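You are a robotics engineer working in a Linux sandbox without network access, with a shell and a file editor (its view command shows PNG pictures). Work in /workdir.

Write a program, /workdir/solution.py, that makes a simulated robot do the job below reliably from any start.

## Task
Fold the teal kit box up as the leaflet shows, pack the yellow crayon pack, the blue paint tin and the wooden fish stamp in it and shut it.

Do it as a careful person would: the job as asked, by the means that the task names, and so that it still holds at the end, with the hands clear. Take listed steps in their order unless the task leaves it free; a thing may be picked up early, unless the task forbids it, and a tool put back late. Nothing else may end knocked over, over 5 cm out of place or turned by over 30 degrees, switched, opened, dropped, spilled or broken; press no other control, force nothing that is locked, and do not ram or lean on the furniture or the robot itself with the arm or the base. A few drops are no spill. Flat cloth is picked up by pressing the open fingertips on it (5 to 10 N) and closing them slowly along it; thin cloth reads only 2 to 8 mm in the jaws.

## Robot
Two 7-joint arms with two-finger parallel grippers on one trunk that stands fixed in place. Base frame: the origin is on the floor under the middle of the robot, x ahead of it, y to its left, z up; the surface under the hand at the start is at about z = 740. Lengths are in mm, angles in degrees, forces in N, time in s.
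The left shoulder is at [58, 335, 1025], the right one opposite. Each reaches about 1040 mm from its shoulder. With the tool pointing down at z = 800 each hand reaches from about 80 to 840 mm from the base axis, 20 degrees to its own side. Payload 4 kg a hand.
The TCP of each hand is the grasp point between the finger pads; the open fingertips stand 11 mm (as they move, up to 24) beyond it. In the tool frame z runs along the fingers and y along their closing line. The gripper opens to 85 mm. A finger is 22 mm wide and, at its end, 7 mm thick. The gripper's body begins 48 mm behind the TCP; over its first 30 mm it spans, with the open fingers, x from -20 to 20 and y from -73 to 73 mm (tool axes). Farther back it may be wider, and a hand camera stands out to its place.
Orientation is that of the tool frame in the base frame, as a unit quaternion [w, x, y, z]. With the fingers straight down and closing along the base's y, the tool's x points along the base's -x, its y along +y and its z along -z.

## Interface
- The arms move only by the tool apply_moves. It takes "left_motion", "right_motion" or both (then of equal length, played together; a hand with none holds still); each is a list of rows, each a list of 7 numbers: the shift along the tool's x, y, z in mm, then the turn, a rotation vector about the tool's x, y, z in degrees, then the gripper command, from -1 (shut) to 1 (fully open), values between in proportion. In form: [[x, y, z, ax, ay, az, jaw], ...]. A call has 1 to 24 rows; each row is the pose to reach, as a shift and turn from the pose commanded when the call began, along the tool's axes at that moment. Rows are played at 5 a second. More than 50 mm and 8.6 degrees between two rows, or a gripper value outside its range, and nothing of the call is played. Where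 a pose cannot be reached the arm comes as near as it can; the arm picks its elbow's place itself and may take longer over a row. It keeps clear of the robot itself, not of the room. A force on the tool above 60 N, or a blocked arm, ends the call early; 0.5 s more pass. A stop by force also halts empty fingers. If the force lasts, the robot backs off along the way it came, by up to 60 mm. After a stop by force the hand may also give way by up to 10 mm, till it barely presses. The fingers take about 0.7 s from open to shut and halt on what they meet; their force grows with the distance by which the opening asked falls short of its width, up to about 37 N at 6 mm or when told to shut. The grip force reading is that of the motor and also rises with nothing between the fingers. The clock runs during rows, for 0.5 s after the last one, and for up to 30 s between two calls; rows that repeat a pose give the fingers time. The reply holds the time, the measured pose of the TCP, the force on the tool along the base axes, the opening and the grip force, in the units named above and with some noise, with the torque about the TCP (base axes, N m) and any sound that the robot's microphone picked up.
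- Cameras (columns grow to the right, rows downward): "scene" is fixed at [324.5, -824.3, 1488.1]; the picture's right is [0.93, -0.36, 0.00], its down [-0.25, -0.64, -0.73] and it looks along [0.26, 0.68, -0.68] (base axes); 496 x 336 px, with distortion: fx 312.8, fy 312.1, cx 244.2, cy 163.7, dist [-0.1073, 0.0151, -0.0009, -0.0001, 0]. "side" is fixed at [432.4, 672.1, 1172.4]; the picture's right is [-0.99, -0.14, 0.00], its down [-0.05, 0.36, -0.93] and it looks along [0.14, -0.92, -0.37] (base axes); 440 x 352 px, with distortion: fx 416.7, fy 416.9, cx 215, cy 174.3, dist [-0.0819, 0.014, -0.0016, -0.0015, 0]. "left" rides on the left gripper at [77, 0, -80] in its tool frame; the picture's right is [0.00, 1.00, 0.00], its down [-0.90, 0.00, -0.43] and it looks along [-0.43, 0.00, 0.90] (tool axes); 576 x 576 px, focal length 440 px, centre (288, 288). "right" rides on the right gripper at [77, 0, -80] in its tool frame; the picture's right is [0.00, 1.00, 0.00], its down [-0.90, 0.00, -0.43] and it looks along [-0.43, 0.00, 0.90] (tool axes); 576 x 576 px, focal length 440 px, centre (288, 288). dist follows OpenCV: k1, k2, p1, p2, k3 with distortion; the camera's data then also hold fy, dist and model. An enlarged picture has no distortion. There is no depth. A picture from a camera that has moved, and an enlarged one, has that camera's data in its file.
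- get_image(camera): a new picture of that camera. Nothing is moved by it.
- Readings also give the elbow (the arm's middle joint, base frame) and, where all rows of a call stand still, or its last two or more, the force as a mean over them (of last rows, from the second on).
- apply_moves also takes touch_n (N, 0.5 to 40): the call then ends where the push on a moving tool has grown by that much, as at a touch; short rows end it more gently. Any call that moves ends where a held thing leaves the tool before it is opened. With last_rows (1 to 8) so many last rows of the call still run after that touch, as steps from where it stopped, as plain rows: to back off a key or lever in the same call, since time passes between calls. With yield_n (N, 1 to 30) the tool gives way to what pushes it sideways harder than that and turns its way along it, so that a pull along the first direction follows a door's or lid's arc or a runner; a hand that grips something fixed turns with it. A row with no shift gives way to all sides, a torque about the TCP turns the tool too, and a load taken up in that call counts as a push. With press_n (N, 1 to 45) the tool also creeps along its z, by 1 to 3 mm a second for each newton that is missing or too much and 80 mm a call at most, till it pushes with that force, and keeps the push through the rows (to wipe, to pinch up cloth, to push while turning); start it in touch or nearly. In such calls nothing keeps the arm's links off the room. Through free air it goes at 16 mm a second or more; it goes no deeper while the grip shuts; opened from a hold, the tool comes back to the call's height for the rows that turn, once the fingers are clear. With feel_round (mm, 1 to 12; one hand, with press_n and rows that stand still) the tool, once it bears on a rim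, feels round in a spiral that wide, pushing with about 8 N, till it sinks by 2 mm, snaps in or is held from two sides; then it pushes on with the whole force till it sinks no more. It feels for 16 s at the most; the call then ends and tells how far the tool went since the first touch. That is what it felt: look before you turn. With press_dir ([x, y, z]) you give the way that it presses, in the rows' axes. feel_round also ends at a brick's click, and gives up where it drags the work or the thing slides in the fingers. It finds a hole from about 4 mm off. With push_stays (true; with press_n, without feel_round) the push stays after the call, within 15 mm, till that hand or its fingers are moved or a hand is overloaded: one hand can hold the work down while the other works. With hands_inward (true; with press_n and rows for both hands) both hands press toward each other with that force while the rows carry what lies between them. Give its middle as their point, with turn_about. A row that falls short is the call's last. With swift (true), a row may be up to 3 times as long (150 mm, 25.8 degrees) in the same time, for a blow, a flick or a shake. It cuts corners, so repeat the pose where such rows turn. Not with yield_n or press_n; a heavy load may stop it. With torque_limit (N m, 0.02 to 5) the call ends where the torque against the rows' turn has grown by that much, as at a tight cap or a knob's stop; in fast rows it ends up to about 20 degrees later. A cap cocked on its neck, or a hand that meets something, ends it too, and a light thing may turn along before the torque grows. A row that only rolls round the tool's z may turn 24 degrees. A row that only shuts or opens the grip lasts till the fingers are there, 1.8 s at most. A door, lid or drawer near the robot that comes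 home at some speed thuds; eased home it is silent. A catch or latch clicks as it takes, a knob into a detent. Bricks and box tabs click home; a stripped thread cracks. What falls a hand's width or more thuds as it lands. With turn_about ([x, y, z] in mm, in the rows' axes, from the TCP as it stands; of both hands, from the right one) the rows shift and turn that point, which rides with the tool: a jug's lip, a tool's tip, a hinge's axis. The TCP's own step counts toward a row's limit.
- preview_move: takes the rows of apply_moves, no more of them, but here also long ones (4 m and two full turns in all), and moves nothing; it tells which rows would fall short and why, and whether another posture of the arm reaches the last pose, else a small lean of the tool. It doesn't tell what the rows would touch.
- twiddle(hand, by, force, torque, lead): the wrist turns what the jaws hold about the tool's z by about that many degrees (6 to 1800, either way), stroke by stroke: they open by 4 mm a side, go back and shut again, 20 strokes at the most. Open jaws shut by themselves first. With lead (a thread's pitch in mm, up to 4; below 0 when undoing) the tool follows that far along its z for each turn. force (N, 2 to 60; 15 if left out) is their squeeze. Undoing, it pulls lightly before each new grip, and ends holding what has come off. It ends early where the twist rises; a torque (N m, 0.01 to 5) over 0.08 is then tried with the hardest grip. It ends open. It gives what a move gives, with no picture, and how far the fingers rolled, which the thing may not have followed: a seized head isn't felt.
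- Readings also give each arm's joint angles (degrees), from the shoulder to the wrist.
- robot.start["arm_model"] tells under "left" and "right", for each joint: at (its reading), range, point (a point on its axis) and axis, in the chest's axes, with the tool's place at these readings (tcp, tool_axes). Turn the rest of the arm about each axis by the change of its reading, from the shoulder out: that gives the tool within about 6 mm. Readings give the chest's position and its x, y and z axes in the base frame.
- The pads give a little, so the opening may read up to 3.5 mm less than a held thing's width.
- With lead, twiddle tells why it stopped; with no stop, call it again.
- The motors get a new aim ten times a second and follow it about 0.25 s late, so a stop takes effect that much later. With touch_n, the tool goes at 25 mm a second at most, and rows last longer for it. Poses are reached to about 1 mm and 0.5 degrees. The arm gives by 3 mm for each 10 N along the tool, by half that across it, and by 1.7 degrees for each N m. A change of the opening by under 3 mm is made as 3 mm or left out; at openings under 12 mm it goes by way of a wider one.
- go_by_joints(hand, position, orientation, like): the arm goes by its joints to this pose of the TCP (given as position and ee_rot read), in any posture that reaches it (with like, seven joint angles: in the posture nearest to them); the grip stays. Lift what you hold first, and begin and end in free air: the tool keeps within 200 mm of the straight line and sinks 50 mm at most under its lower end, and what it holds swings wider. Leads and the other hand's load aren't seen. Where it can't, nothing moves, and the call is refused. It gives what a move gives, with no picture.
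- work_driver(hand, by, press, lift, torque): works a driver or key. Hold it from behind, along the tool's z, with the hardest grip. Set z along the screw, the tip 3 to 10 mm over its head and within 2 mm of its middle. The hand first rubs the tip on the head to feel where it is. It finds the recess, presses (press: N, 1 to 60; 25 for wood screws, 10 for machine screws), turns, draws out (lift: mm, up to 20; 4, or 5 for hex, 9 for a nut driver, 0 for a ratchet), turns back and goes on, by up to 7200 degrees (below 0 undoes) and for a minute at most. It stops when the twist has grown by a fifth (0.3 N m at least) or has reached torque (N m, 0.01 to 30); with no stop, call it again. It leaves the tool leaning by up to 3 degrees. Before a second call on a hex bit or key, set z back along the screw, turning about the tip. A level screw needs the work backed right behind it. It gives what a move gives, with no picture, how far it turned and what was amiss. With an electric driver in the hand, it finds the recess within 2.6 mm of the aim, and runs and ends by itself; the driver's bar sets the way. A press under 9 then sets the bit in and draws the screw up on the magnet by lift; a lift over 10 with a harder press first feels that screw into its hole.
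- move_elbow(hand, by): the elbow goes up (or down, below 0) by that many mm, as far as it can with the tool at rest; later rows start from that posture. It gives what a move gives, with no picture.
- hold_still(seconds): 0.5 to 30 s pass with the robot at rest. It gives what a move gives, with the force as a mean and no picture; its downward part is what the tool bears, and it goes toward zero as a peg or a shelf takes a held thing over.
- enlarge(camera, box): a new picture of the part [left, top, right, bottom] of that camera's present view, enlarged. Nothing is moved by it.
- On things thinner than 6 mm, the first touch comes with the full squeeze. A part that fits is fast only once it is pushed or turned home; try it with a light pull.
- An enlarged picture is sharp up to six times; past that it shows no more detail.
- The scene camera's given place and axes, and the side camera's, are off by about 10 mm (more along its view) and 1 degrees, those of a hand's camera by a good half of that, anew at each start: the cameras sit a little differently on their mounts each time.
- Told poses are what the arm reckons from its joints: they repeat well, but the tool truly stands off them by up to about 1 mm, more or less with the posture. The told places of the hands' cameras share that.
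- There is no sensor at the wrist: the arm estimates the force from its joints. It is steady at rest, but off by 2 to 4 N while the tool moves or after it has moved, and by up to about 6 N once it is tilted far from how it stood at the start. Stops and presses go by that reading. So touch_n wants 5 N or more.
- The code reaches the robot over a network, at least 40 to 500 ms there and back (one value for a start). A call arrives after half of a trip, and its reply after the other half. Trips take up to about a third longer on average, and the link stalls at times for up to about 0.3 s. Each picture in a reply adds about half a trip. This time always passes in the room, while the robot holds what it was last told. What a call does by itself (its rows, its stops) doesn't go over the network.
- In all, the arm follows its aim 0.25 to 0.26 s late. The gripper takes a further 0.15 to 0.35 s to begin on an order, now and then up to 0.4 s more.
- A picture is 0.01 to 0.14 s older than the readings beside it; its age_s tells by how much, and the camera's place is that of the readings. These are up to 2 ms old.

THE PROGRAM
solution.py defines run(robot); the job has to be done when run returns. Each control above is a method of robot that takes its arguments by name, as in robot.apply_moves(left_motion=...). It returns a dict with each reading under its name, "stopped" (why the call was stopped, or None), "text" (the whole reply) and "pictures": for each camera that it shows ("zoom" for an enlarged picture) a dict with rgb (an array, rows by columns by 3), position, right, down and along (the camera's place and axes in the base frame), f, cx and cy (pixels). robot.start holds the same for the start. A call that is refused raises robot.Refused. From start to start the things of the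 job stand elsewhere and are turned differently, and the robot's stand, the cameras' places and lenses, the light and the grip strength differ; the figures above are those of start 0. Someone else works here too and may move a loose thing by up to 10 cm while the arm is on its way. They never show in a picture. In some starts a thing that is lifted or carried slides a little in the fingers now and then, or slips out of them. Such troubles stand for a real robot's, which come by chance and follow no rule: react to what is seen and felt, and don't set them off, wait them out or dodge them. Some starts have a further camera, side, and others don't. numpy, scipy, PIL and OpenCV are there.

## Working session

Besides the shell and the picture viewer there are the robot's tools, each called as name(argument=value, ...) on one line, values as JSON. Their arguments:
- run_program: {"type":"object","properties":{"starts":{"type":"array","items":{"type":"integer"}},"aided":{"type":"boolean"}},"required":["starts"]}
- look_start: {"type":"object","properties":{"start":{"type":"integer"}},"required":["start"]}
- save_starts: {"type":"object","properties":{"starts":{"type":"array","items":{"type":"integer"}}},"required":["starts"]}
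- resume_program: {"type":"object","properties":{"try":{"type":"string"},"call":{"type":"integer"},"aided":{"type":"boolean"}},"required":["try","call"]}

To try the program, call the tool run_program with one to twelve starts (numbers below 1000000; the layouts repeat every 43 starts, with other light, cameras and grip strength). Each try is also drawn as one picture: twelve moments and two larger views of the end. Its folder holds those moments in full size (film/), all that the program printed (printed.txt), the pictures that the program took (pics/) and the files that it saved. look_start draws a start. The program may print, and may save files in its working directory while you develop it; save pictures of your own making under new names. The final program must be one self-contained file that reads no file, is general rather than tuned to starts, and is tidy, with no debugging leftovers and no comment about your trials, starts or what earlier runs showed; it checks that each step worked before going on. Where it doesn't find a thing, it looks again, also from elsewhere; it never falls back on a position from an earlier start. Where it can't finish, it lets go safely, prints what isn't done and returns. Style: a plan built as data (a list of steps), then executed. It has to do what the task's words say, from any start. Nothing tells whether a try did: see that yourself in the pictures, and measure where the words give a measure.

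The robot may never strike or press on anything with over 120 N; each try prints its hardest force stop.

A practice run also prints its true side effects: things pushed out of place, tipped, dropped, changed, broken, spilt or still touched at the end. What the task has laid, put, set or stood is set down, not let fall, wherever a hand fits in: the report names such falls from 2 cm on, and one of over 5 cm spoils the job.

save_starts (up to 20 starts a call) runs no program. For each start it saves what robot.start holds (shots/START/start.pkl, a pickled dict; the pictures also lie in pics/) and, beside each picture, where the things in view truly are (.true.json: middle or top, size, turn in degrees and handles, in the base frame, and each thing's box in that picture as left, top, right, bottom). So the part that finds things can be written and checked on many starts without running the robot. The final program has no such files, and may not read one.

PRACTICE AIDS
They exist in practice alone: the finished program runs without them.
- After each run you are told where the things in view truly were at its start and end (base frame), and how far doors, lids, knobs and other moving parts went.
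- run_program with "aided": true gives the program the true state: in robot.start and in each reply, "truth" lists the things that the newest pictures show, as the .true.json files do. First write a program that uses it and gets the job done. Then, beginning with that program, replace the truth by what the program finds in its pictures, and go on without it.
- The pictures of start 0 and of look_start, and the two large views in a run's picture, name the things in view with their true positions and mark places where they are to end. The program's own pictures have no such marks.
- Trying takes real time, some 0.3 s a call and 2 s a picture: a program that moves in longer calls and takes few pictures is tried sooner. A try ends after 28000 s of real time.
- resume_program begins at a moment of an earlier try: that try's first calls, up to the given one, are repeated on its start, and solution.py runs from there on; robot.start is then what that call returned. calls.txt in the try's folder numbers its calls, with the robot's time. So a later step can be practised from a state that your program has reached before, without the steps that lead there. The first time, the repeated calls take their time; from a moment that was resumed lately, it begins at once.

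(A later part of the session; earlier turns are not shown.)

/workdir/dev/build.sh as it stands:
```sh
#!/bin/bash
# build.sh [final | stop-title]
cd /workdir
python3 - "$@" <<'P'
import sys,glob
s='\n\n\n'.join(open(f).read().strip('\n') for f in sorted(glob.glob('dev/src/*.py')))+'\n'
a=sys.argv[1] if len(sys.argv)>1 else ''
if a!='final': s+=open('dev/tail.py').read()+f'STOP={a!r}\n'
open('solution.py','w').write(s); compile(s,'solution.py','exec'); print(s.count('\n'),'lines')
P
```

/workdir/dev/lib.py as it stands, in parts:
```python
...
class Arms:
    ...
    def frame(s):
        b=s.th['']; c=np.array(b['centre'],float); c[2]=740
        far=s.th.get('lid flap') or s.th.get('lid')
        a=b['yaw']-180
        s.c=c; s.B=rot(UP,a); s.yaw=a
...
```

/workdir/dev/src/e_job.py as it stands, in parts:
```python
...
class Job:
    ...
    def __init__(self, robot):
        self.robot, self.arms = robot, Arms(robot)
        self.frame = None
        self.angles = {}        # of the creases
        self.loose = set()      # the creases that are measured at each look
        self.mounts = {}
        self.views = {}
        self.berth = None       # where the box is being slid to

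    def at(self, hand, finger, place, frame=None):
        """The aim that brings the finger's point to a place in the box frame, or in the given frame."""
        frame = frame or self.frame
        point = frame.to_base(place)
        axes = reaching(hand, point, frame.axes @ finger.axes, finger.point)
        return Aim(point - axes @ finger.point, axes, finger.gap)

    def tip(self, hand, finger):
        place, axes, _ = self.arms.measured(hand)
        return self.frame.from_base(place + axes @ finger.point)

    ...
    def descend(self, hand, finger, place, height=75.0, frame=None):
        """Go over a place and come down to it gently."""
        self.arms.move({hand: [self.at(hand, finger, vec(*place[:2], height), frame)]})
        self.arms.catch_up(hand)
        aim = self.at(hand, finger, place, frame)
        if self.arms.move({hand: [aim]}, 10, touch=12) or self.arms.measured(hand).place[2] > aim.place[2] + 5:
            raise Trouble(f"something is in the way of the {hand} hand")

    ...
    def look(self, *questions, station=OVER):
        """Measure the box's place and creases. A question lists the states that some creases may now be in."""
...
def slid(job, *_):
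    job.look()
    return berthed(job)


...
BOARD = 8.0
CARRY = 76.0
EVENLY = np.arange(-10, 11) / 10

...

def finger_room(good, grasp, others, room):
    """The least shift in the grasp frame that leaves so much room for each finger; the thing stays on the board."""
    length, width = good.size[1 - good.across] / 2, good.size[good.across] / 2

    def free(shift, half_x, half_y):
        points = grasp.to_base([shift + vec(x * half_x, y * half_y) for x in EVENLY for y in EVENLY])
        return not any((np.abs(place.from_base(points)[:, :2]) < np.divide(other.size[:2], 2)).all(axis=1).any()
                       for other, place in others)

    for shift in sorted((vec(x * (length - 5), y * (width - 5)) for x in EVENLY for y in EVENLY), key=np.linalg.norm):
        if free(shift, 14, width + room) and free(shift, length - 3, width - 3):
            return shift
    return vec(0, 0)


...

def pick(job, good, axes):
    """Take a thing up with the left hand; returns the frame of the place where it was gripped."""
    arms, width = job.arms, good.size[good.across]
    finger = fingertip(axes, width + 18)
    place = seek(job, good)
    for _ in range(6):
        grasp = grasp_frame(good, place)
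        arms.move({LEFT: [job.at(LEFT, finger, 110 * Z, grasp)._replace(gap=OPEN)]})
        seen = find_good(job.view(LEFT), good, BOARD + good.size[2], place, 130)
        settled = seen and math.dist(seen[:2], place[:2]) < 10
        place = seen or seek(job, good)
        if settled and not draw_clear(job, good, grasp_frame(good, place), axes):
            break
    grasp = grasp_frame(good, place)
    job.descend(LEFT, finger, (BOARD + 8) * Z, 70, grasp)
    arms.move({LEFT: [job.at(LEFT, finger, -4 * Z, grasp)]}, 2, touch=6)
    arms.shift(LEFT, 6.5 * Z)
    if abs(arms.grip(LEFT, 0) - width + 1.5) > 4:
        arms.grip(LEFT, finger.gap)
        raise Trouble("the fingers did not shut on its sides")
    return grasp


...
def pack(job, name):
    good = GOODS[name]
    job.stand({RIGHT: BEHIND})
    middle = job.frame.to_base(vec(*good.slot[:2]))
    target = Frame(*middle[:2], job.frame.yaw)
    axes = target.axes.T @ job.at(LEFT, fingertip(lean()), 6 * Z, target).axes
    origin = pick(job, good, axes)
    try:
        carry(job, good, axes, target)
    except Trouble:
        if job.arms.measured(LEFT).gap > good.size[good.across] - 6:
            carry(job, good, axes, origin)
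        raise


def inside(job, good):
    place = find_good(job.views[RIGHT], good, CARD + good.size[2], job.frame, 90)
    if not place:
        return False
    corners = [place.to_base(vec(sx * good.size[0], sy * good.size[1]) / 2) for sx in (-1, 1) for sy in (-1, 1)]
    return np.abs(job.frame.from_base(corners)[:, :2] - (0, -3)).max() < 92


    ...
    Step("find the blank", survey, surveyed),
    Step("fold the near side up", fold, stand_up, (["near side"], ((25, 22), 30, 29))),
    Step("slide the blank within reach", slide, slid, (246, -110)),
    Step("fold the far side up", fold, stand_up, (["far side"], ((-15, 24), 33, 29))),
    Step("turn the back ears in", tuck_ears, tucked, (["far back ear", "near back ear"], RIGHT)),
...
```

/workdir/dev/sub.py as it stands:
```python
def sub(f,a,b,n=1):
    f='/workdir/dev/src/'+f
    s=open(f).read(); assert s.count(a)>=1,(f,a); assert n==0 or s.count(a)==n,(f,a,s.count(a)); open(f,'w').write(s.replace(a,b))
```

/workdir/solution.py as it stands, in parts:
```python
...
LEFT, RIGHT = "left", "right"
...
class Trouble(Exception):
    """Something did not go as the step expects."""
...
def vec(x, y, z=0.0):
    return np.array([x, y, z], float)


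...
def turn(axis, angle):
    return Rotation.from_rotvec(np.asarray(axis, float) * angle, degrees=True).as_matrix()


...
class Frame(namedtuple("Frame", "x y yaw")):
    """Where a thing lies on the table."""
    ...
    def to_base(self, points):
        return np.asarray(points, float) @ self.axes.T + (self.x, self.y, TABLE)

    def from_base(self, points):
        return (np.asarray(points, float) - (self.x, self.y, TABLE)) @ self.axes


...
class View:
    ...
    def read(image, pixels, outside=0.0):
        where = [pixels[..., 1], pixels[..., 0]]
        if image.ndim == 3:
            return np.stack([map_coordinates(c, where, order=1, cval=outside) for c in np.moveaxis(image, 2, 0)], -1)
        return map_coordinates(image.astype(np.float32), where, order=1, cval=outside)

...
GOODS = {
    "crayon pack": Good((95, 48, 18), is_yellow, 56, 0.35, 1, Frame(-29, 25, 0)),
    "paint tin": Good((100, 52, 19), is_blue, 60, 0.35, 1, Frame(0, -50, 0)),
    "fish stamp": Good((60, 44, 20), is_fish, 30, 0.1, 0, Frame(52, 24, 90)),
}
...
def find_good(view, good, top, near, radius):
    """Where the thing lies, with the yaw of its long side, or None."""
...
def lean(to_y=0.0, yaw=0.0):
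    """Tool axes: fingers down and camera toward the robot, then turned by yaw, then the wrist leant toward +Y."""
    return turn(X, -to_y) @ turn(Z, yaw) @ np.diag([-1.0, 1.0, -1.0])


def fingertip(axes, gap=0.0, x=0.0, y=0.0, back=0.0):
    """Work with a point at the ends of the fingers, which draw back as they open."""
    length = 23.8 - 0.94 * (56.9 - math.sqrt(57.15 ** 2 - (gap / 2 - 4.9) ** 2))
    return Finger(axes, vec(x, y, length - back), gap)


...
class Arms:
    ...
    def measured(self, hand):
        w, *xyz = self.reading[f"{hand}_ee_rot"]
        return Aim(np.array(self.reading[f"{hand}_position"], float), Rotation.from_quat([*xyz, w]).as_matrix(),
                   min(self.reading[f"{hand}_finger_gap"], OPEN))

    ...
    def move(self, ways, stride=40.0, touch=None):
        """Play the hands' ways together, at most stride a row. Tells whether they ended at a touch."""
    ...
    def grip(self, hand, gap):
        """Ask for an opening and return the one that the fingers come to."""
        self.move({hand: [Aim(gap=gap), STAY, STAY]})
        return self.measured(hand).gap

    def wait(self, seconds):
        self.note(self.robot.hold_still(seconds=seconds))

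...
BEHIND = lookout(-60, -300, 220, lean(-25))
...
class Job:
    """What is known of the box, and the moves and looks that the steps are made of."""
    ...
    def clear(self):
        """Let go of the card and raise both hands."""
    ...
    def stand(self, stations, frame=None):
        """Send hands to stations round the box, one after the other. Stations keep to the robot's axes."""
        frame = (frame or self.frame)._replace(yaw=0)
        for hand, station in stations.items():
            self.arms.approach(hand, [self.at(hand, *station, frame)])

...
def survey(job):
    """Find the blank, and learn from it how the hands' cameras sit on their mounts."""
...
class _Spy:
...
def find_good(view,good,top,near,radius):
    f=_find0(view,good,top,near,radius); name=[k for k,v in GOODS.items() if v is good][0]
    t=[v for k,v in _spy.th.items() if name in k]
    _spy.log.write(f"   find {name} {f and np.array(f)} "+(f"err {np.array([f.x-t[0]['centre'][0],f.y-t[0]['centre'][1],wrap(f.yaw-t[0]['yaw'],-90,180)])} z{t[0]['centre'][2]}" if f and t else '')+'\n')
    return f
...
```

```bash
cd /workdir/dev; python3 - <<'E'
from sub import sub
s=open('src/e_job.py').read()
a=s.index('def finger_room('); b=s.index('def pick(')
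s=s[:a]+'''def obstacles(job, good, place):
    """The size and place of what a finger may meet round a thing: the other goods and the walls of the box."""
    found = [(other.size[:2], find_good(job.views[LEFT], other, BOARD + other.size[2], place, 125))
             for other in GOODS.values() if other is not good]
    walls = [((36, 200), Frame(*job.frame.to_base(92 * turn(Z, yaw) @ X)[:2], job.frame.yaw + yaw))
             for yaw in (0, 90, 180, 270)]
    return [(size, frame) for size, frame in found + walls if frame]


def way_out(good, grasp, others, room):
    """The least shift in the grasp frame that leaves so much room for each finger, short enough to stay on the board."""
    length, width = good.size[1 - good.across] / 2, good.size[good.across] / 2
    needed = np.vstack([SQUARE * (14, width + room, 0), SQUARE * (length - 3, width - 3, 0)])

    def overlap(shift):
        points = grasp.to_base(needed + shift)
        return sum((np.abs(frame.from_base(points)[:, :2]) * 2 < size).all(axis=1).sum() for size, frame in others)

    return min(sorted(SQUARE * (length - 5, width - 5, 0), key=np.linalg.norm), key=overlap)


def draw_clear(job, good, grasp, axes):
    """If there is no room for a finger beside a thing, draw it away by its top. Tells whether that was needed."""
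    others = obstacles(job, good, grasp)
    if not way_out(good, grasp, others, 19).any():
        return False
    shift = max((way_out(good, grasp, others, room) for room in (19, 22, 25)), key=np.linalg.norm)
    finger, top = fingertip(axes), BOARD + good.size[2]
    job.descend(LEFT, finger, (top + 6) * Z, CARRY, grasp)
    job.arms.move({LEFT: [job.at(LEFT, finger, (top - 14) * Z, grasp)]}, 2, touch=6)
    job.arms.shift(LEFT, grasp.axes @ (shift * (1 + 2 / np.linalg.norm(shift))) - 3 * Z, 3, rest=1)
    job.arms.shift(LEFT, 60 * Z, 10)
    return True


'''+s[b:]
open('src/e_job.py','w').write(s)
sub('e_job.py','EVENLY = np.arange(-10, 11) / 10','SQUARE = np.array([vec(x, y) / 10 for x in range(-10, 11) for y in range(-10, 11)])')
sub('e_job.py','job.descend(LEFT, finger, (BOARD + 8) * Z, 70, grasp)','job.descend(LEFT, finger, (BOARD + 8) * Z, CARRY, grasp)')
sub('e_job.py','''        if job.arms.measured(LEFT).gap > good.size[good.across] - 6:
            carry(job, good, axes, origin)
        raise
''','''        if job.arms.grip(LEFT, 0) > good.size[good.across] - 6:
            carry(job, good, axes, origin)
        raise
    job.set_down.add(name)
''')
sub('e_job.py','''    job.look()
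    return inside(job, GOODS[name])''','''    job.look()
    return name in job.set_down and inside(job, GOODS[name])''')
sub('e_job.py','''        self.berth = None       # where the box is being slid to
''','''        self.berth = None       # where the box is being slid to
        self.set_down = set()   # the goods that were carried all the way to their places
''')
sub('e_job.py','((25, 22), 30, 29)','((25, 22), 30, 30)')
sub('e_job.py','((-15, 24), 33, 29)','((-15, 24), 33, 30)')
E
cat > x2.py <<'E'

_carry0=carry; _drops={'crayon pack':FR[0],'paint tin':FR[1],'fish stamp':FR[2]}
def carry(job,good,axes,target):
    name=[k for k,v in GOODS.items() if v is good][0]
    if name in _drops:
        dx,dy=_drops.pop(name); arms=job.arms; width=good.size[good.across]
        finger=fingertip(axes,width)._replace(gap=0)
        arms.shift(LEFT,(CARRY-job.tip(LEFT,finger)[2])*Z,15)
        arms.move({LEFT:[job.at(LEFT,finger,vec(dx,dy,CARRY),job.frame._replace(yaw=job.frame.yaw))]},20)
        arms.grip(LEFT,85); arms.wait(1)
        t=[v for k,v in _spy.th.items() if name in k][0]; print('dropped',name,job.frame.from_base(t['centre']),t['yaw'],t.get('tilt'))
        raise Trouble('test drop')
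    return _carry0(job,good,axes,target)
E
cd ..; dev/build.sh "fish"; echo "FR=[(20,55),(0,140),(55,60)]" >> solution.py; cat dev/x2.py >> solution.py; grep 'raise the back' runs/059_start{12,14}/steps.txt | cut -c1-70
```

```text
1278 lines
runs/059_start12/steps.txt:[253] t=578 raise the back wall x1 ok | sha
runs/059_start14/steps.txt:[267] t=636 raise the back wall x1 ok | sha
```

resume_program(try="059_start12", call=253, aided=true)

```text
start 12: the program ran to its end; ended at 1074 s after 244 calls; force stops 0; side effects: none; picture: runs/060_start12/film.png
truly, at the start (base frame, mm): teal kit box middle [511.0, -103.0, 741.0], turned 177.0 degrees; yellow crayon pack middle [589.0, 227.0, 757.0], turned -92.0 degrees; teal kit box inside top [511.0, -104.0, 743.0], turned 177.0 degrees; blue paint tin middle [504.0, 230.0, 757.0], turned -92.0 degrees; wooden fish stamp middle [421.0, 233.0, 758.0], turned -92.0 degrees; teal kit box right back ear middle [387.0, -219.0, 741.0], turned to 0.0 degrees (shut 90.0, open 0.0); teal kit box right side middle [393.0, -97.0, 741.0], turned to 0.0 degrees (shut 90.0, open 0.0); teal kit box back wall middle [505.0, -226.0, 741.0], turned to -0.0 degrees (shut 90.0, open 0.0); goods board middle [504.0, 230.0, 744.0], turned -92.0 degrees; teal kit box right lid wing middle [391.0, -342.0, 741.0], turned to 0.0 degrees (shut 90.0, open 0.0); teal kit box lid middle [499.0, -344.0, 741.0], turned to 0.0 degrees (shut 90.0, open 0.0); teal kit box right front ear middle [398.0, 25.0, 741.0], turned to -0.0 degrees (shut 90.0, open 0.0); teal kit box left back ear middle [623.0, -230.0, 741.0], turned to 0.0 degrees (shut 90.0, open 0.0); teal kit box front wall middle [516.0, 21.0, 741.0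], turned to -0.0 degrees (shut 90.0, open 0.0); teal kit box left side middle [629.0, -108.0, 741.0], turned to 0.0 degrees (shut 90.0, open 0.0); teal kit box inner wall middle [519.0, 80.0, 741.0], turned to -0.0 degrees (shut 90.0, open 0.0)
truly, at the end (base frame, mm): teal kit box middle [501.0, -195.0, 741.0], turned 178.0 degrees; yellow crayon pack middle [521.0, -142.0, 752.0], turned 177.0 degrees; teal kit box inside top [501.0, -197.0, 743.0], turned 178.0 degrees; blue paint tin middle [504.0, 230.0, 757.0], turned -92.0 degrees; wooden fish stamp middle [421.0, 233.0, 758.0], turned -92.0 degrees; teal kit box wall top middle [504.0, -102.0, 795.0], turned to 83.1 degrees (shut 90.0, open 0.0); teal kit box inner wall middle [504.0, -106.0, 769.0], turned to 96.0 degrees (shut 90.0, open 0.0); teal kit box front wall middle [504.0, -99.0, 768.0], turned to 89.5 degrees (shut 90.0, open 0.0); teal kit box right front ear middle [442.0, -100.0, 768.0], turned to 89.6 degrees (shut 90.0, open 0.0); teal kit box left front ear middle [566.0, -104.0, 769.0], turned to 89.6 degrees (shut 90.0, open 0.0); goods board middle [504.0, 230.0, 744.0], turned -92.0 degrees; teal kit box right side middle [410.0, -193.0, 768.0], turned to 90.1 degrees (shut 90.0, open 0.0); teal kit box left side middle [593.0, -198.0, 768.0], turned to 88.9 degrees (shut 90.0, open 0.0); teal kit box right back ear middle [437.0, -286.0, 768.0], turned to 92.4 degrees (shut 90.0, open 0.0); teal kit box left back ear middle [562.0, -289.0, 769.0], turned to 91.9 degrees (shut 90.0, open 0.0); teal kit box back wall middle [498.0, -315.0, 754.0], turned to 28.6 degrees (shut 90.0, open 0.0)
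truly, parts that move: teal kit box right back ear turns from 90 (shut) to 0 (open) degrees: 0 at the start, -68.4 to 160.9 on the way, 92.4 at the end; teal kit box right side turns from 90 (shut) to 0 (open) degrees: 0 at the start, 0 to 157.9 on the way, 90.1 at the end; teal kit box back wall turns from 90 (shut) to 0 (open) degrees: -0 at the start, -0.1 to 83.9 on the way, 28.6 at the end; teal kit box right lid wing turns from 90 (shut) to 0 (open) degrees: 0 at the start, 0 to 162.9 on the way, 89.3 at the end; teal kit box lid turns from 90 (shut) to 0 (open) degrees: 0 at the start, -3.5 to 0.1 on the way, -1.8 at the end; teal kit box right front ear turns from 90 (shut) to 0 (open) degrees: -0 at the start, -68.4 to 161.1 on the way, 89.6 at the end; teal kit box left back ear turns from 90 (shut) to 0 (open) degrees: 0 at the start, -59.8 to 160.4 on the way, 91.9 at the end; teal kit box front wall turns from 90 (shut) to 0 (open) degrees: -0 at the start, -0 to 90.6 on the way, 89.5 at the end
restored /workdir/runs/059_start12/job.pkl 10
dropped crayon pack [17.3 55.3 12. ] 179.0 0
pack the crayon pack: test drop
pack the crayon pack: something is in the way of the left hand
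pack the crayon pack: something is in the way of the left hand
pack the crayon pack: something is in the way of the left hand
pack the crayon pack: something is in the way of the left hand
[244] t=1074 pack the crayon pack x5 FAILED
```

```bash
cd /workdir; sed -n '/== pack the crayon pack #2/,/== pack the crayon pack #3/p' runs/060_start12/moves.txt | sed 's/pack:[0-9]*>//; s/TEXT.*/T/' | cut -c1-130 | head -34
```

```text
== pack the crayon pack #2
[21] 627 stand:609>approach:497  r:[ -56.7 -296.5  208.6] F[2.9 0.3 2.4] g85  box[-1.4  0.3] 0.4
[22] 628 pick:1026>seek:975>stand:609>approach:497  l:[ 18.4 280.7 228.1] F[0.6 2.  0.1] g85  box[-1.4  0.3] 0.4
[23] 628 pick:1026>seek:976>view:612 pic left
   find crayon pack None 
[24] 630 pick:1026>seek:975>stand:609>approach:497  l:[118.5 330.1 229.3] F[1.1 1.2 0.6] g85  box[-1.4  0.3] 0.4
[25] 630 pick:1026>seek:976>view:612 pic left
   find crayon pack None 
[26] 632 pick:1026>seek:975>stand:609>approach:497  l:[-63.  229.3 228.2] F[ 2.1  0.5 -0.1] g85  box[-1.4  0.3] 0.4
[27] 632 pick:1026>seek:976>view:612 pic left
   find crayon pack [511.3 -56.5  -1.1] err [-1.7  1.5 -0.1] z752.0
[28] 636 pick:1029  l:[ 15.6  56.1 117.2] F[0.6 0.  0.5] g85  box[-1.4  0.3] 0.4
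[29] 636 pick:1030>view:612 pic left
   find crayon pack [512.8 -58.9  -1. ] err [-0.2 -0.9  0. ] z752.0
   find paint tin None 
   find fish stamp None 
[30] 640 pick:1033>draw_clear:1015>descend:574  l:[17.7 53.7 76.7] F[ 0.7 -0.1  0. ] g0  box[-1.4  0.3] 0.4
[31] 643 pick:1033>draw_clear:1015>descend:577  l:[16.5 55.  32.6] F[1.1 0.6 1.8] g0  box[-1.4  0.3] 0.4
[32] 645 pick:1033>draw_clear:1016  l:[17.1 54.8 20.9] F[ 1.6 -0.7  2.4] g0  box[-1.4  0.3] 0.4 T
[33] 648 pick:1033>draw_clear:1017  l:[25.8 34.3 20.8] F[-1.   3.7  5.7] g0  box[ 0.7 -2.7] 0.4
[34] 650 pick:1033>draw_clear:1018  l:[26.5 33.8 78.3] F[ 1.1  0.  -2.3] g0  box[ 0.7 -2.7] 0.4
[35] 651 pick:1029  l:[ 17.1  54.5 116.1] F[ 2.  -0.6  0.8] g85  box[ 0.7 -2.7] 0.4
[36] 651 pick:1030>view:612 pic left
   find crayon pack [514.  -62.3 178.3] err [-1.  -0.3 -0.7] z752.0
   find paint tin None 
   find fish stamp None 
[37] 655 pick:1033>draw_clear:1015>descend:574  l:[18.2 50.7 76.1] F[ 0.9  0.4 -0.9] g0  box[ 0.7 -2.7] 0.4
[38] 657 pick:1033>draw_clear:1015>descend:577  l:[18.4 51.4 31.4] F[1.7 0.1 2.3] g0  box[ 0.7 -2.7] 0.4
[39] 660 pick:1033>draw_clear:1016  l:[18.7 51.1 20.8] F[0.6 0.1 1. ] g0  box[ 0.7 -2.7] 0.4 T
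[40] 662 pick:1033>draw_clear:1017  l:[18.8 30.7 20.9] F[0.9 5.3 6.5] g0  box[ 0.7 -7.7] 0.4
[41] 664 pick:1033>draw_clear:1018  l:[17.7 30.6 77.8] F[ 0.1 -0.2 -0.4] g0  box[ 0.7 -7.7] 0.4
[42] 666 pick:1029  l:[ 17.6  51.5 116.3] F[ 1.8 -0.4  0.2] g85  box[ 0.7 -7.7] 0.4
[43] 666 pick:1030>view:612 pic left
   find crayon pack [514.9 -67.2  -1.5] err [-0.1 -1.2  0.5] z752.0
```

```bash
cd /workdir; cat > dev/x3.py <<'E'

def run(robot):
    global _spy
    _spy=_Spy(robot); job=Job(_spy); _spy.job=job; _spy.fit=''
    survey(job); job.stand({RIGHT:BEHIND}); out=[]
    for rep in range(2):
      for name,good in GOODS.items():
        try:
            arms=job.arms; axes=lean()
            origin=pick(job,good,axes); width=good.size[good.across]; finger=fingertip(axes,width)._replace(gap=0)
            def rel():
                t=[v for k,v in _spy.th.items() if name in k][0]; p,R,g=arms.measured(LEFT)
                return np.append((np.array(t['centre'])-p)@R,t.get('tilt',0))
            r0=rel()
            arms.shift(LEFT,(CARRY-job.tip(LEFT,finger)[2])*Z,15); r1=rel()
            arms.move({LEFT:[job.at(LEFT,finger,CARRY*Z,Frame(520,origin.y-330,0))]},20); r2=rel()
            arms.move({LEFT:[job.at(LEFT,finger,CARRY*Z,origin)]},20); r3=rel()
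            if max(np.abs(r-r0).max() for r in (r1,r2,r3))>2.6: print(name,r1-r0,r2-r0,r3-r0)
            job.descend(LEFT,finger,20*Z,CARRY,origin)
            arms.move({LEFT:[job.at(LEFT,finger,-3*Z,origin)]},2,touch=6); arms.grip(LEFT,width+10); arms.shift(LEFT,80*Z,15)
        except Trouble as e:
            print(name,e); job.clear()
E
dev/build.sh ""; cat dev/x3.py >> solution.py
```

```text
1278 lines
```

run_program(starts=[100,101,102,103,104,105,106,107,108,109], aided=true)

```text
start 100: the program ran to its end; ended at 271 s after 116 calls; force stops 0; side effects: none; picture: runs/061_start100/film.png
truly, at the start (base frame, mm): teal kit box middle [548.0, -165.0, 741.0], turned 174.0 degrees; yellow crayon pack middle [646.0, 158.0, 757.0], turned -94.0 degrees; teal kit box inside top [548.0, -166.0, 743.0], turned 174.0 degrees; blue paint tin middle [561.0, 165.0, 757.0], turned -94.0 degrees; wooden fish stamp middle [479.0, 171.0, 758.0], turned -94.0 degrees; goods board middle [561.0, 165.0, 744.0], turned -94.0 degrees; teal kit box right side middle [430.0, -153.0, 741.0], turned to 0.0 degrees (shut 90.0, open 0.0); teal kit box right front ear middle [442.0, -31.0, 741.0], turned to -0.0 degrees (shut 90.0, open 0.0); teal kit box right back ear middle [418.0, -275.0, 741.0], turned to 0.0 degrees (shut 90.0, open 0.0); teal kit box front wall middle [560.0, -42.0, 741.0], turned to -0.0 degrees (shut 90.0, open 0.0); teal kit box back wall middle [536.0, -287.0, 741.0], turned to -0.0 degrees (shut 90.0, open 0.0); teal kit box wall top middle [563.0, -12.0, 741.0], turned to -0.0 degrees (shut 90.0, open 0.0); teal kit box inner wall middle [566.0, 17.0, 741.0], turned to -0.0 degrees (shut 90.0, open 0.0); teal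 kit box left side middle [665.0, -176.0, 741.0], turned to 0.0 degrees (shut 90.0, open 0.0); teal kit box right lid wing middle [416.0, -398.0, 741.0], turned to 0.0 degrees (shut 90.0, open 0.0); teal kit box left front ear middle [677.0, -54.0, 741.0], turned to -0.0 degrees (shut 90.0, open 0.0)
truly, at the end (base frame, mm): teal kit box middle [548.0, -165.0, 741.0], turned 174.0 degrees; yellow crayon pack middle [650.0, 157.0, 757.0], turned -93.0 degrees; teal kit box inside top [548.0, -166.0, 743.0], turned 174.0 degrees; blue paint tin middle [565.0, 162.0, 757.0], turned -94.0 degrees; wooden fish stamp middle [478.0, 167.0, 758.0], turned -94.0 degrees; goods board middle [562.0, 163.0, 744.0], turned -94.0 degrees; teal kit box inner wall middle [566.0, 17.0, 741.0], turned to -0.0 degrees (shut 90.0, open 0.0); teal kit box lid flap middle [513.0, -518.0, 741.0], turned to 0.0 degrees (shut 90.0, open 0.0); teal kit box wall top middle [563.0, -12.0, 741.0], turned to -0.0 degrees (shut 90.0, open 0.0); teal kit box right front ear middle [442.0, -31.0, 741.0], turned to -0.0 degrees (shut 90.0, open 0.0); teal kit box lid middle [524.0, -405.0, 741.0], turned to 0.0 degrees (shut 90.0, open 0.0); teal kit box right lid wing middle [416.0, -398.0, 741.0], turned to 0.0 degrees (shut 90.0, open 0.0); teal kit box front wall middle [560.0, -42.0, 741.0], turned to -0.0 degrees (shut 90.0, open 0.0); teal kit box left lid wing middle [631.0, -419.0, 741.0], turned to 0.0 degrees (shut 90.0, open 0.0); teal kit box back wall middle [536.0, -287.0, 741.0], turned to -0.0 degrees (shut 90.0, open 0.0); teal kit box right back ear middle [418.0, -275.0, 741.0], turned to 0.0 degrees (shut 90.0, open 0.0)
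truly, parts that move: teal kit box right side turns from 90 (shut) to 0 (open) degrees: 0 at the start, 0 to 0 on the way, 0 at the end; teal kit box right front ear turns from 90 (shut) to 0 (open) degrees: -0 at the start, -0 to -0 on the way, -0 at the end; teal kit box right back ear turns from 90 (shut) to 0 (open) degrees: 0 at the start, 0 to 0 on the way, 0 at the end; teal kit box front wall turns from 90 (shut) to 0 (open) degrees: -0 at the start, -0 to -0 on the way, -0 at the end; teal kit box back wall turns from 90 (shut) to 0 (open) degrees: -0 at the start, -0 to -0 on the way, -0 at the end; teal kit box wall top turns from 90 (shut) to 0 (open) degrees: -0 at the start, -0 to -0 on the way, -0 at the end; teal kit box inner wall turns from 90 (shut) to 0 (open) degrees: -0 at the start, -0 to -0 on the way, -0 at the end; teal kit box left side turns from 90 (shut) to 0 (open) degrees: 0 at the start, 0 to 0 on the way, 0 at the end

start 101: the program ran to its end; ended at 282 s after 111 calls; force stops 0; side effects: kit crayons was dropped, not set down; yellow crayon pack was let fall 6 cm into its place; picture: runs/061_start101/film.png
truly, at the start (base frame, mm): teal kit box middle [583.0, -42.0, 741.0], turned -174.0 degrees; yellow crayon pack middle [764.0, 294.0, 757.0], turned -76.0 degrees; teal kit box inside top [584.0, -43.0, 743.0], turned -174.0 degrees; blue paint tin middle [682.0, 273.0, 757.0], turned -76.0 degrees; wooden fish stamp middle [601.0, 254.0, 758.0], turned -76.0 degrees; teal kit box right back ear middle [480.0, -176.0, 741.0], turned to 0.0 degrees (shut 90.0, open 0.0); teal kit box back wall middle [597.0, -164.0, 741.0], turned to -0.0 degrees (shut 90.0, open 0.0); teal kit box right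 side middle [466.0, -55.0, 741.0], turned to -0.0 degrees (shut 90.0, open 0.0); teal kit box right lid wing middle [503.0, -297.0, 741.0], turned to 0.0 degrees (shut 90.0, open 0.0); teal kit box lid middle [610.0, -281.0, 741.0], turned to 0.0 degrees (shut 90.0, open 0.0); teal kit box left back ear middle [714.0, -150.0, 741.0], turned to 0.0 degrees (shut 90.0, open 0.0); teal kit box left side middle [701.0, -29.0, 741.0], turned to 0.0 degrees (shut 90.0, open 0.0); teal kit box left lid wing middle [718.0, -273.0, 741.0], turned to 0.0 degrees (shut 90.0, open 0.0); teal kit box right front ear middle [453.0, 67.0, 741.0], turned to -0.0 degrees (shut 90.0, open 0.0); teal kit box front wall middle [570.0, 81.0, 741.0], turned to -0.0 degrees (shut 90.0, open 0.0); teal kit box inner wall middle [563.0, 140.0, 741.0], turned to -0.0 degrees (shut 90.0, open 0.0)
truly, at the end (base frame, mm): teal kit box middle [583.0, -42.0, 741.0], turned -174.0 degrees; yellow crayon pack middle [763.0, 292.0, 757.0], turned -77.0 degrees; teal kit box inside top [584.0, -43.0, 743.0], turned -174.0 degrees; blue paint tin middle [679.0, 273.0, 757.0], turned -76.0 degrees; wooden fish stamp middle [602.0, 253.0, 758.0], turned -77.0 degrees; goods board middle [682.0, 273.0, 744.0], turned -76.0 degrees; teal kit box inner wall middle [563.0, 140.0, 741.0], turned to -0.0 degrees (shut 90.0, open 0.0); teal kit box wall top middle [567.0, 111.0, 741.0], turned to -0.0 degrees (shut 90.0, open 0.0); teal kit box front wall middle [570.0, 81.0, 741.0], turned to -0.0 degrees (shut 90.0, open 0.0); teal kit box left front ear middle [687.0, 93.0, 741.0], turned to -0.0 degrees (shut 90.0, open 0.0); teal kit box right lid wing middle [503.0, -297.0, 741.0], turned to 0.0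 degrees (shut 90.0, open 0.0); teal kit box lid middle [610.0, -281.0, 741.0], turned to 0.0 degrees (shut 90.0, open 0.0); teal kit box lid flap middle [622.0, -394.0, 741.0], turned to 0.0 degrees (shut 90.0, open 0.0); teal kit box right front ear middle [453.0, 67.0, 741.0], turned to -0.0 degrees (shut 90.0, open 0.0); teal kit box right back ear middle [480.0, -176.0, 741.0], turned to 0.0 degrees (shut 90.0, open 0.0); teal kit box back wall middle [597.0, -164.0, 741.0], turned to -0.0 degrees (shut 90.0, open 0.0)
truly, parts that move: teal kit box right back ear turns from 90 (shut) to 0 (open) degrees: 0 at the start, 0 to 0 on the way, 0 at the end; teal kit box back wall turns from 90 (shut) to 0 (open) degrees: -0 at the start, -0 to -0 on the way, -0 at the end; teal kit box right side turns from 90 (shut) to 0 (open) degrees: -0 at the start, -0 to -0 on the way, -0 at the end; teal kit box right lid wing turns from 90 (shut) to 0 (open) degrees: 0 at the start, 0 to 0 on the way, 0 at the end; teal kit box lid turns from 90 (shut) to 0 (open) degrees: 0 at the start, 0 to 0 on the way, 0 at the end; teal kit box left back ear turns from 90 (shut) to 0 (open) degrees: 0 at the start, 0 to 0 on the way, 0 at the end; teal kit box left side turns from 90 (shut) to 0 (open) degrees: 0 at the start, 0 to 0 on the way, 0 at the end; teal kit box left lid wing turns from 90 (shut) to 0 (open) degrees: 0 at the start, 0 to 0 on the way, 0 at the end
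    [75] 186   l:[219.7 308.5  74.6] F[-0.5 -0.7 -0.6] g37  box[0.2 0.4] -0.8 TEXT['stopped in row 5 (left hand): the held thing left the tool; the commanded pose is now the measured one']
crayon pack the move was stopped: stopped in row 5 (left hand): the held thing left the tool; the commanded pose is now the measured one

start 102: the program ran to its end; ended at 337 s after 140 calls; force stops 0; side effects: none; picture: runs/061_start102/film.png
truly, at the start (base frame, mm): teal kit box middle [613.0, -187.0, 741.0], turned -171.0 degrees; yellow crayon pack middle [611.0, 172.0, 757.0], turned -98.0 degrees; teal kit box inside top [613.0, -189.0, 743.0], turned -171.0 degrees; blue paint tin middle [527.0, 183.0, 757.0], turned -98.0 degrees; wooden fish stamp middle [445.0, 194.0, 758.0], turned -98.0 degrees; teal kit box right side middle [496.0, -206.0, 741.0], turned to 0.0 degrees (shut 90.0, open 0.0); teal kit box right back ear middle [516.0, -327.0, 741.0], turned to 0.0 degrees (shut 90.0, open 0.0); teal kit box right front ear middle [477.0, -85.0, 741.0], turned to -0.0 degrees (shut 90.0, open 0.0); teal kit box back wall middle [632.0, -309.0, 741.0], turned to -0.0 degrees (shut 90.0, open 0.0); teal kit box front wall middle [593.0, -66.0, 741.0], turned to -0.0 degrees (shut 90.0, open 0.0); goods board middle [527.0, 183.0, 744.0], turned -98.0 degrees; teal kit box wall top middle [589.0, -36.0, 741.0], turned to -0.0 degrees (shut 90.0, open 0.0); teal kit box inner wall middle [584.0, -7.0, 741.0], turned to -0.0 degrees (shut 90.0, open 0.0); teal kit box left side middle [730.0, -169.0, 741.0], turned to 0.0 degrees (shut 90.0, open 0.0); teal kit box right lid wing middle [545.0, -446.0, 741.0], turned to 0.0 degrees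 (shut 90.0, open 0.0); teal kit box lid middle [651.0, -425.0, 741.0], turned to 0.0 degrees (shut 90.0, open 0.0)
truly, at the end (base frame, mm): teal kit box middle [613.0, -187.0, 741.0], turned -171.0 degrees; yellow crayon pack middle [614.0, 170.0, 757.0], turned -97.0 degrees; teal kit box inside top [613.0, -189.0, 743.0], turned -171.0 degrees; blue paint tin middle [532.0, 183.0, 757.0], turned -95.0 degrees; wooden fish stamp middle [446.0, 190.0, 758.0], turned -96.0 degrees; goods board middle [527.0, 183.0, 744.0], turned -97.0 degrees; teal kit box right lid wing middle [545.0, -446.0, 741.0], turned to 0.0 degrees (shut 90.0, open 0.0); teal kit box lid middle [651.0, -425.0, 741.0], turned to 0.0 degrees (shut 90.0, open 0.0); teal kit box lid flap middle [669.0, -537.0, 741.0], turned to 0.0 degrees (shut 90.0, open 0.0); teal kit box inner wall middle [584.0, -7.0, 741.0], turned to -0.0 degrees (shut 90.0, open 0.0); large blue pan middle [647.0, -632.0, 748.0], turned -88.0 degrees; teal kit box right back ear middle [516.0, -327.0, 741.0], turned to 0.0 degrees (shut 90.0, open 0.0); teal kit box wall top middle [589.0, -36.0, 741.0], turned to -0.0 degrees (shut 90.0, open 0.0); teal kit box back wall middle [632.0, -309.0, 741.0], turned to -0.0 degrees (shut 90.0, open 0.0); teal kit box right front ear middle [477.0, -85.0, 741.0], turned to -0.0 degrees (shut 90.0, open 0.0); large pink pan middle [720.0, -632.0, 748.0], turned -84.0 degrees
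truly, parts that move: teal kit box right side turns from 90 (shut) to 0 (open) degrees: 0 at the start, 0 to 0 on the way, 0 at the end; teal kit box right back ear turns from 90 (shut) to 0 (open) degrees: 0 at the start, 0 to 0 on the way, 0 at the end; teal kit box right front ear turns from 90 (shut) to 0 (open) degrees: -0 at the start, -0 to -0 on the way, -0 at the end; teal kit box back wall turns from 90 (shut) to 0 (open) degrees: -0 at the start, -0 to -0 on the way, -0 at the end; teal kit box front wall turns from 90 (shut) to 0 (open) degrees: -0 at the start, -0 to -0 on the way, -0 at the end; teal kit box wall top turns from 90 (shut) to 0 (open) degrees: -0 at the start, -0 to -0 on the way, -0 at the end; teal kit box inner wall turns from 90 (shut) to 0 (open) degrees: -0 at the start, -0 to -0 on the way, -0 at the end; teal kit box left side turns from 90 (shut) to 0 (open) degrees: 0 at the start, 0 to 0 on the way, 0 at the end

start 103: the program ran to its end; ended at 279 s after 116 calls; force stops 0; side effects: none; picture: runs/061_start103/film.png
truly, at the start (base frame, mm): teal kit box middle [530.0, -95.0, 741.0], turned -168.0 degrees; yellow crayon pack middle [611.0, 230.0, 757.0], turned -86.0 degrees; teal kit box inside top [531.0, -96.0, 743.0], turned -168.0 degrees; blue paint tin middle [526.0, 225.0, 757.0], turned -86.0 degrees; wooden fish stamp middle [443.0, 219.0, 758.0], turned -86.0 degrees; teal kit box right side middle [414.0, -118.0, 741.0], turned to 0.0 degrees (shut 90.0, open 0.0); teal kit box right back ear middle [439.0, -238.0, 741.0], turned to 0.0 degrees (shut 90.0, open 0.0); teal kit box back wall middle [555.0, -216.0, 741.0], turned to -0.0 degrees (shut 90.0, open 0.0); teal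 kit box right front ear middle [390.0, 2.0, 741.0], turned to -0.0 degrees (shut 90.0, open 0.0); goods board middle [526.0, 225.0, 744.0], turned -86.0 degrees; teal kit box front wall middle [506.0, 26.0, 741.0], turned to -0.0 degrees (shut 90.0, open 0.0); teal kit box inner wall middle [494.0, 84.0, 741.0], turned to -0.0 degrees (shut 90.0, open 0.0); teal kit box wall top middle [500.0, 55.0, 741.0], turned to -0.0 degrees (shut 90.0, open 0.0); teal kit box left side middle [646.0, -71.0, 741.0], turned to 0.0 degrees (shut 90.0, open 0.0); teal kit box right lid wing middle [474.0, -356.0, 741.0], turned to 0.0 degrees (shut 90.0, open 0.0); teal kit box left back ear middle [670.0, -191.0, 741.0], turned to 0.0 degrees (shut 90.0, open 0.0)
truly, at the end (base frame, mm): teal kit box middle [530.0, -95.0, 741.0], turned -168.0 degrees; yellow crayon pack middle [612.0, 229.0, 757.0], turned -86.0 degrees; teal kit box inside top [531.0, -96.0, 743.0], turned -168.0 degrees; blue paint tin middle [527.0, 225.0, 757.0], turned -85.0 degrees; wooden fish stamp middle [443.0, 217.0, 758.0], turned -85.0 degrees; goods board middle [526.0, 223.0, 744.0], turned -86.0 degrees; teal kit box inner wall middle [494.0, 84.0, 741.0], turned to -0.0 degrees (shut 90.0, open 0.0); teal kit box wall top middle [500.0, 55.0, 741.0], turned to -0.0 degrees (shut 90.0, open 0.0); teal kit box right lid wing middle [474.0, -356.0, 741.0], turned to 0.0 degrees (shut 90.0, open 0.0); teal kit box front wall middle [506.0, 26.0, 741.0], turned to -0.0 degrees (shut 90.0, open 0.0); teal kit box right front ear middle [390.0, 2.0, 741.0], turned to -0.0 degrees (shut 90.0, open 0.0); teal kit box lid middle [579.0, -331.0, 741.0], turned to 0.0 degrees (shut 90.0, open 0.0);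 teal kit box lid flap middle [601.0, -442.0, 741.0], turned to 0.0 degrees (shut 90.0, open 0.0); teal kit box left front ear middle [621.0, 49.0, 741.0], turned to -0.0 degrees (shut 90.0, open 0.0); teal kit box right back ear middle [439.0, -238.0, 741.0], turned to 0.0 degrees (shut 90.0, open 0.0); teal kit box back wall middle [555.0, -216.0, 741.0], turned to -0.0 degrees (shut 90.0, open 0.0)
truly, parts that move: teal kit box right side turns from 90 (shut) to 0 (open) degrees: 0 at the start, 0 to 0 on the way, 0 at the end; teal kit box right back ear turns from 90 (shut) to 0 (open) degrees: 0 at the start, 0 to 0 on the way, 0 at the end; teal kit box back wall turns from 90 (shut) to 0 (open) degrees: -0 at the start, -0 to -0 on the way, -0 at the end; teal kit box right front ear turns from 90 (shut) to 0 (open) degrees: -0 at the start, -0 to -0 on the way, -0 at the end; teal kit box front wall turns from 90 (shut) to 0 (open) degrees: -0 at the start, -0 to -0 on the way, -0 at the end; teal kit box inner wall turns from 90 (shut) to 0 (open) degrees: -0 at the start, -0 to -0 on the way, -0 at the end; teal kit box wall top turns from 90 (shut) to 0 (open) degrees: -0 at the start, -0 to -0 on the way, -0 at the end; teal kit box left side turns from 90 (shut) to 0 (open) degrees: 0 at the start, 0 to 0 on the way, 0 at the end

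start 104: the program ran to its end; ended at 318 s after 143 calls; force stops 0; side effects: none; picture: runs/061_start104/film.png
truly, at the start (base frame, mm): teal kit box middle [636.0, -200.0, 741.0], turned -179.0 degrees; yellow crayon pack middle [662.0, 119.0, 757.0], turned -79.0 degrees; teal kit box inside top [636.0, -201.0, 743.0], turned -179.0 degrees; blue paint tin middle [578.0, 103.0, 757.0], turned -79.0 degrees; wooden fish stamp middle [497.0, 87.0, 758.0], turned -79.0 degrees; teal kit box right back ear middle [521.0, -325.0, 741.0], turned to 0.0 degrees (shut 90.0, open 0.0); teal kit box right side middle [518.0, -203.0, 741.0], turned to 0.0 degrees (shut 90.0, open 0.0); goods board middle [578.0, 103.0, 744.0], turned -79.0 degrees; teal kit box right lid wing middle [534.0, -447.0, 741.0], turned to 0.0 degrees (shut 90.0, open 0.0); teal kit box back wall middle [639.0, -323.0, 741.0], turned to -0.0 degrees (shut 90.0, open 0.0); teal kit box right front ear middle [515.0, -80.0, 741.0], turned to -0.0 degrees (shut 90.0, open 0.0); teal kit box lid middle [642.0, -441.0, 741.0], turned to 0.0 degrees (shut 90.0, open 0.0); teal kit box inner wall middle [632.0, -17.0, 741.0], turned to -0.0 degrees (shut 90.0, open 0.0); teal kit box wall top middle [632.0, -47.0, 741.0], turned to -0.0 degrees (shut 90.0, open 0.0); teal kit box front wall middle [633.0, -77.0, 741.0], turned to -0.0 degrees (shut 90.0, open 0.0); teal kit box left back ear middle [757.0, -319.0, 741.0], turned to 0.0 degrees (shut 90.0, open 0.0)
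truly, at the end (base frame, mm): teal kit box middle [636.0, -200.0, 741.0], turned -179.0 degrees; yellow crayon pack middle [677.0, 119.0, 757.0], turned -76.0 degrees; teal kit box inside top [636.0, -201.0, 743.0], turned -179.0 degrees; blue paint tin middle [611.0, 28.0, 757.0], turned -94.0 degrees; wooden fish stamp middle [540.0, 69.0, 758.0], turned -69.0 degrees; goods board middle [583.0, 96.0, 744.0], turned -76.0 degrees; teal kit box inner wall middle [632.0, -17.0, 741.0], turned to 0.0 degrees (shut 90.0, open 0.0); teal kit box wall top middle [632.0, -47.0, 741.0], turned to 0.0 degrees (shut 90.0, open 0.0); teal kit box right front ear middle [515.0, -80.0, 741.0], turned to -0.0 degrees (shut 90.0, open 0.0); teal kit box front wall middle [633.0, -77.0, 741.0], turned to -0.0 degrees (shut 90.0, open 0.0); teal kit box right lid wing middle [534.0, -447.0, 741.0], turned to 0.0 degrees (shut 90.0, open 0.0); teal kit box lid flap middle [645.0, -554.0, 741.0], turned to 0.0 degrees (shut 90.0, open 0.0); teal kit box lid middle [642.0, -441.0, 741.0], turned to 0.0 degrees (shut 90.0, open 0.0); teal kit box left front ear middle [751.0, -74.0, 741.0], turned to -0.0 degrees (shut 90.0, open 0.0); teal kit box left lid wing middle [750.0, -442.0, 741.0], turned to 0.0 degrees (shut 90.0, open 0.0); teal kit box right back ear middle [521.0, -325.0, 741.0], turned to 0.0 degrees (shut 90.0, open 0.0)
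truly, parts that move: teal kit box right back ear turns from 90 (shut) to 0 (open) degrees: 0 at the start, 0 to 0 on the way, 0 at the end; teal kit box right side turns from 90 (shut) to 0 (open) degrees: 0 at the start, 0 to 0 on the way, -0 at the end; teal kit box right lid wing turns from 90 (shut) to 0 (open) degrees: 0 at the start, 0 to 0 on the way, 0 at the end; teal kit box back wall turns from 90 (shut) to 0 (open) degrees: -0 at the start, -0 to -0 on the way, -0 at the end; teal kit box right front ear turns from 90 (shut) to 0 (open) degrees: -0 at the start, -0 to -0 on the way, -0 at the end; teal kit box lid turns from 90 (shut) to 0 (open) degrees: 0 at the start, 0 to 0 on the way, 0 at the end; teal kit box inner wall turns from 90 (shut) to 0 (open) degrees: -0 at the start, -0 to -0 on the way, 0 at the end; teal kit box wall top turns from 90 (shut) to 0 (open) degrees: -0 at the start, -0 to -0 on the way, 0 at the end
crayon pack [ 0.3 -0.8  0.5  0. ] [-0.   0.   3.6  3. ] [ 0.4 -0.6  2.7  2. ]
    [46] 97   l:[-62.6 233.2  72.9] F[0.3 0.1 0.8] g36  box[-1. -0.] -1.0 TEXT['stopped in row 4 (left hand): the held thing left the tool; the commanded pose is now the measured one']
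paint tin the move was stopped: stopped in row 4 (left hand): the held thing left the tool; the commanded pose is now the measured one
fish stamp the fingers did not shut on its sides
crayon pack [-0.8 -0.  -0.1  0. ] [-0.7  0.5 -0.2  4. ] [-0.6  0.5 -0.2  0. ]
paint tin [-0.1 -0.8  0.5  0. ] [-0.4 -0.6  0.1 28. ] [ 1.1 -0.9  4.4 -2. ]
fish stamp [ 0.6  0.4 -0.2  0. ] [ 0.9 -0.   0.6 15. ] [ 0.7 -0.3 -0.   0. ]

start 105: the program ran to its end; ended at 282 s after 111 calls; force stops 0; side effects: none; picture: runs/061_start105/film.png
truly, at the start (base frame, mm): teal kit box middle [487.0, -127.0, 741.0], turned 180.0 degrees; yellow crayon pack middle [623.0, 176.0, 757.0], turned -88.0 degrees; teal kit box inside top [487.0, -129.0, 743.0], turned 180.0 degrees; blue paint tin middle [538.0, 173.0, 757.0], turned -88.0 degrees; wooden fish stamp middle [455.0, 170.0, 758.0], turned -88.0 degrees; goods board middle [538.0, 173.0, 744.0], turned -88.0 degrees; teal kit box inner wall middle [487.0, 55.0, 741.0], turned to -0.0 degrees (shut 90.0, open 0.0); teal kit box right side middle [368.0, -127.0, 741.0], turned to -0.0 degrees (shut 90.0, open 0.0); teal kit box wall top middle [487.0, 26.0, 741.0], turned to -0.0 degrees (shut 90.0, open 0.0); teal kit box back wall middle [486.0, -251.0, 741.0], turned to -0.0 degrees (shut 90.0, open 0.0); teal kit box right back ear middle [368.0, -249.0, 741.0], turned to 0.0 degrees (shut 90.0, open 0.0); teal kit box front wall middle [487.0, -4.0, 741.0], turned to -0.0 degrees (shut 90.0, open 0.0); teal kit box right front ear middle [369.0, -4.0, 741.0], turned to -0.0 degrees (shut 90.0, open 0.0); teal kit box left side middle [605.0, -128.0, 741.0], turned to 0.0 degrees (shut 90.0, open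 0.0); teal kit box left back ear middle [604.0, -250.0, 741.0], turned to 0.0 degrees (shut 90.0, open 0.0); teal kit box left front ear middle [605.0, -5.0, 741.0], turned to -0.0 degrees (shut 90.0, open 0.0)
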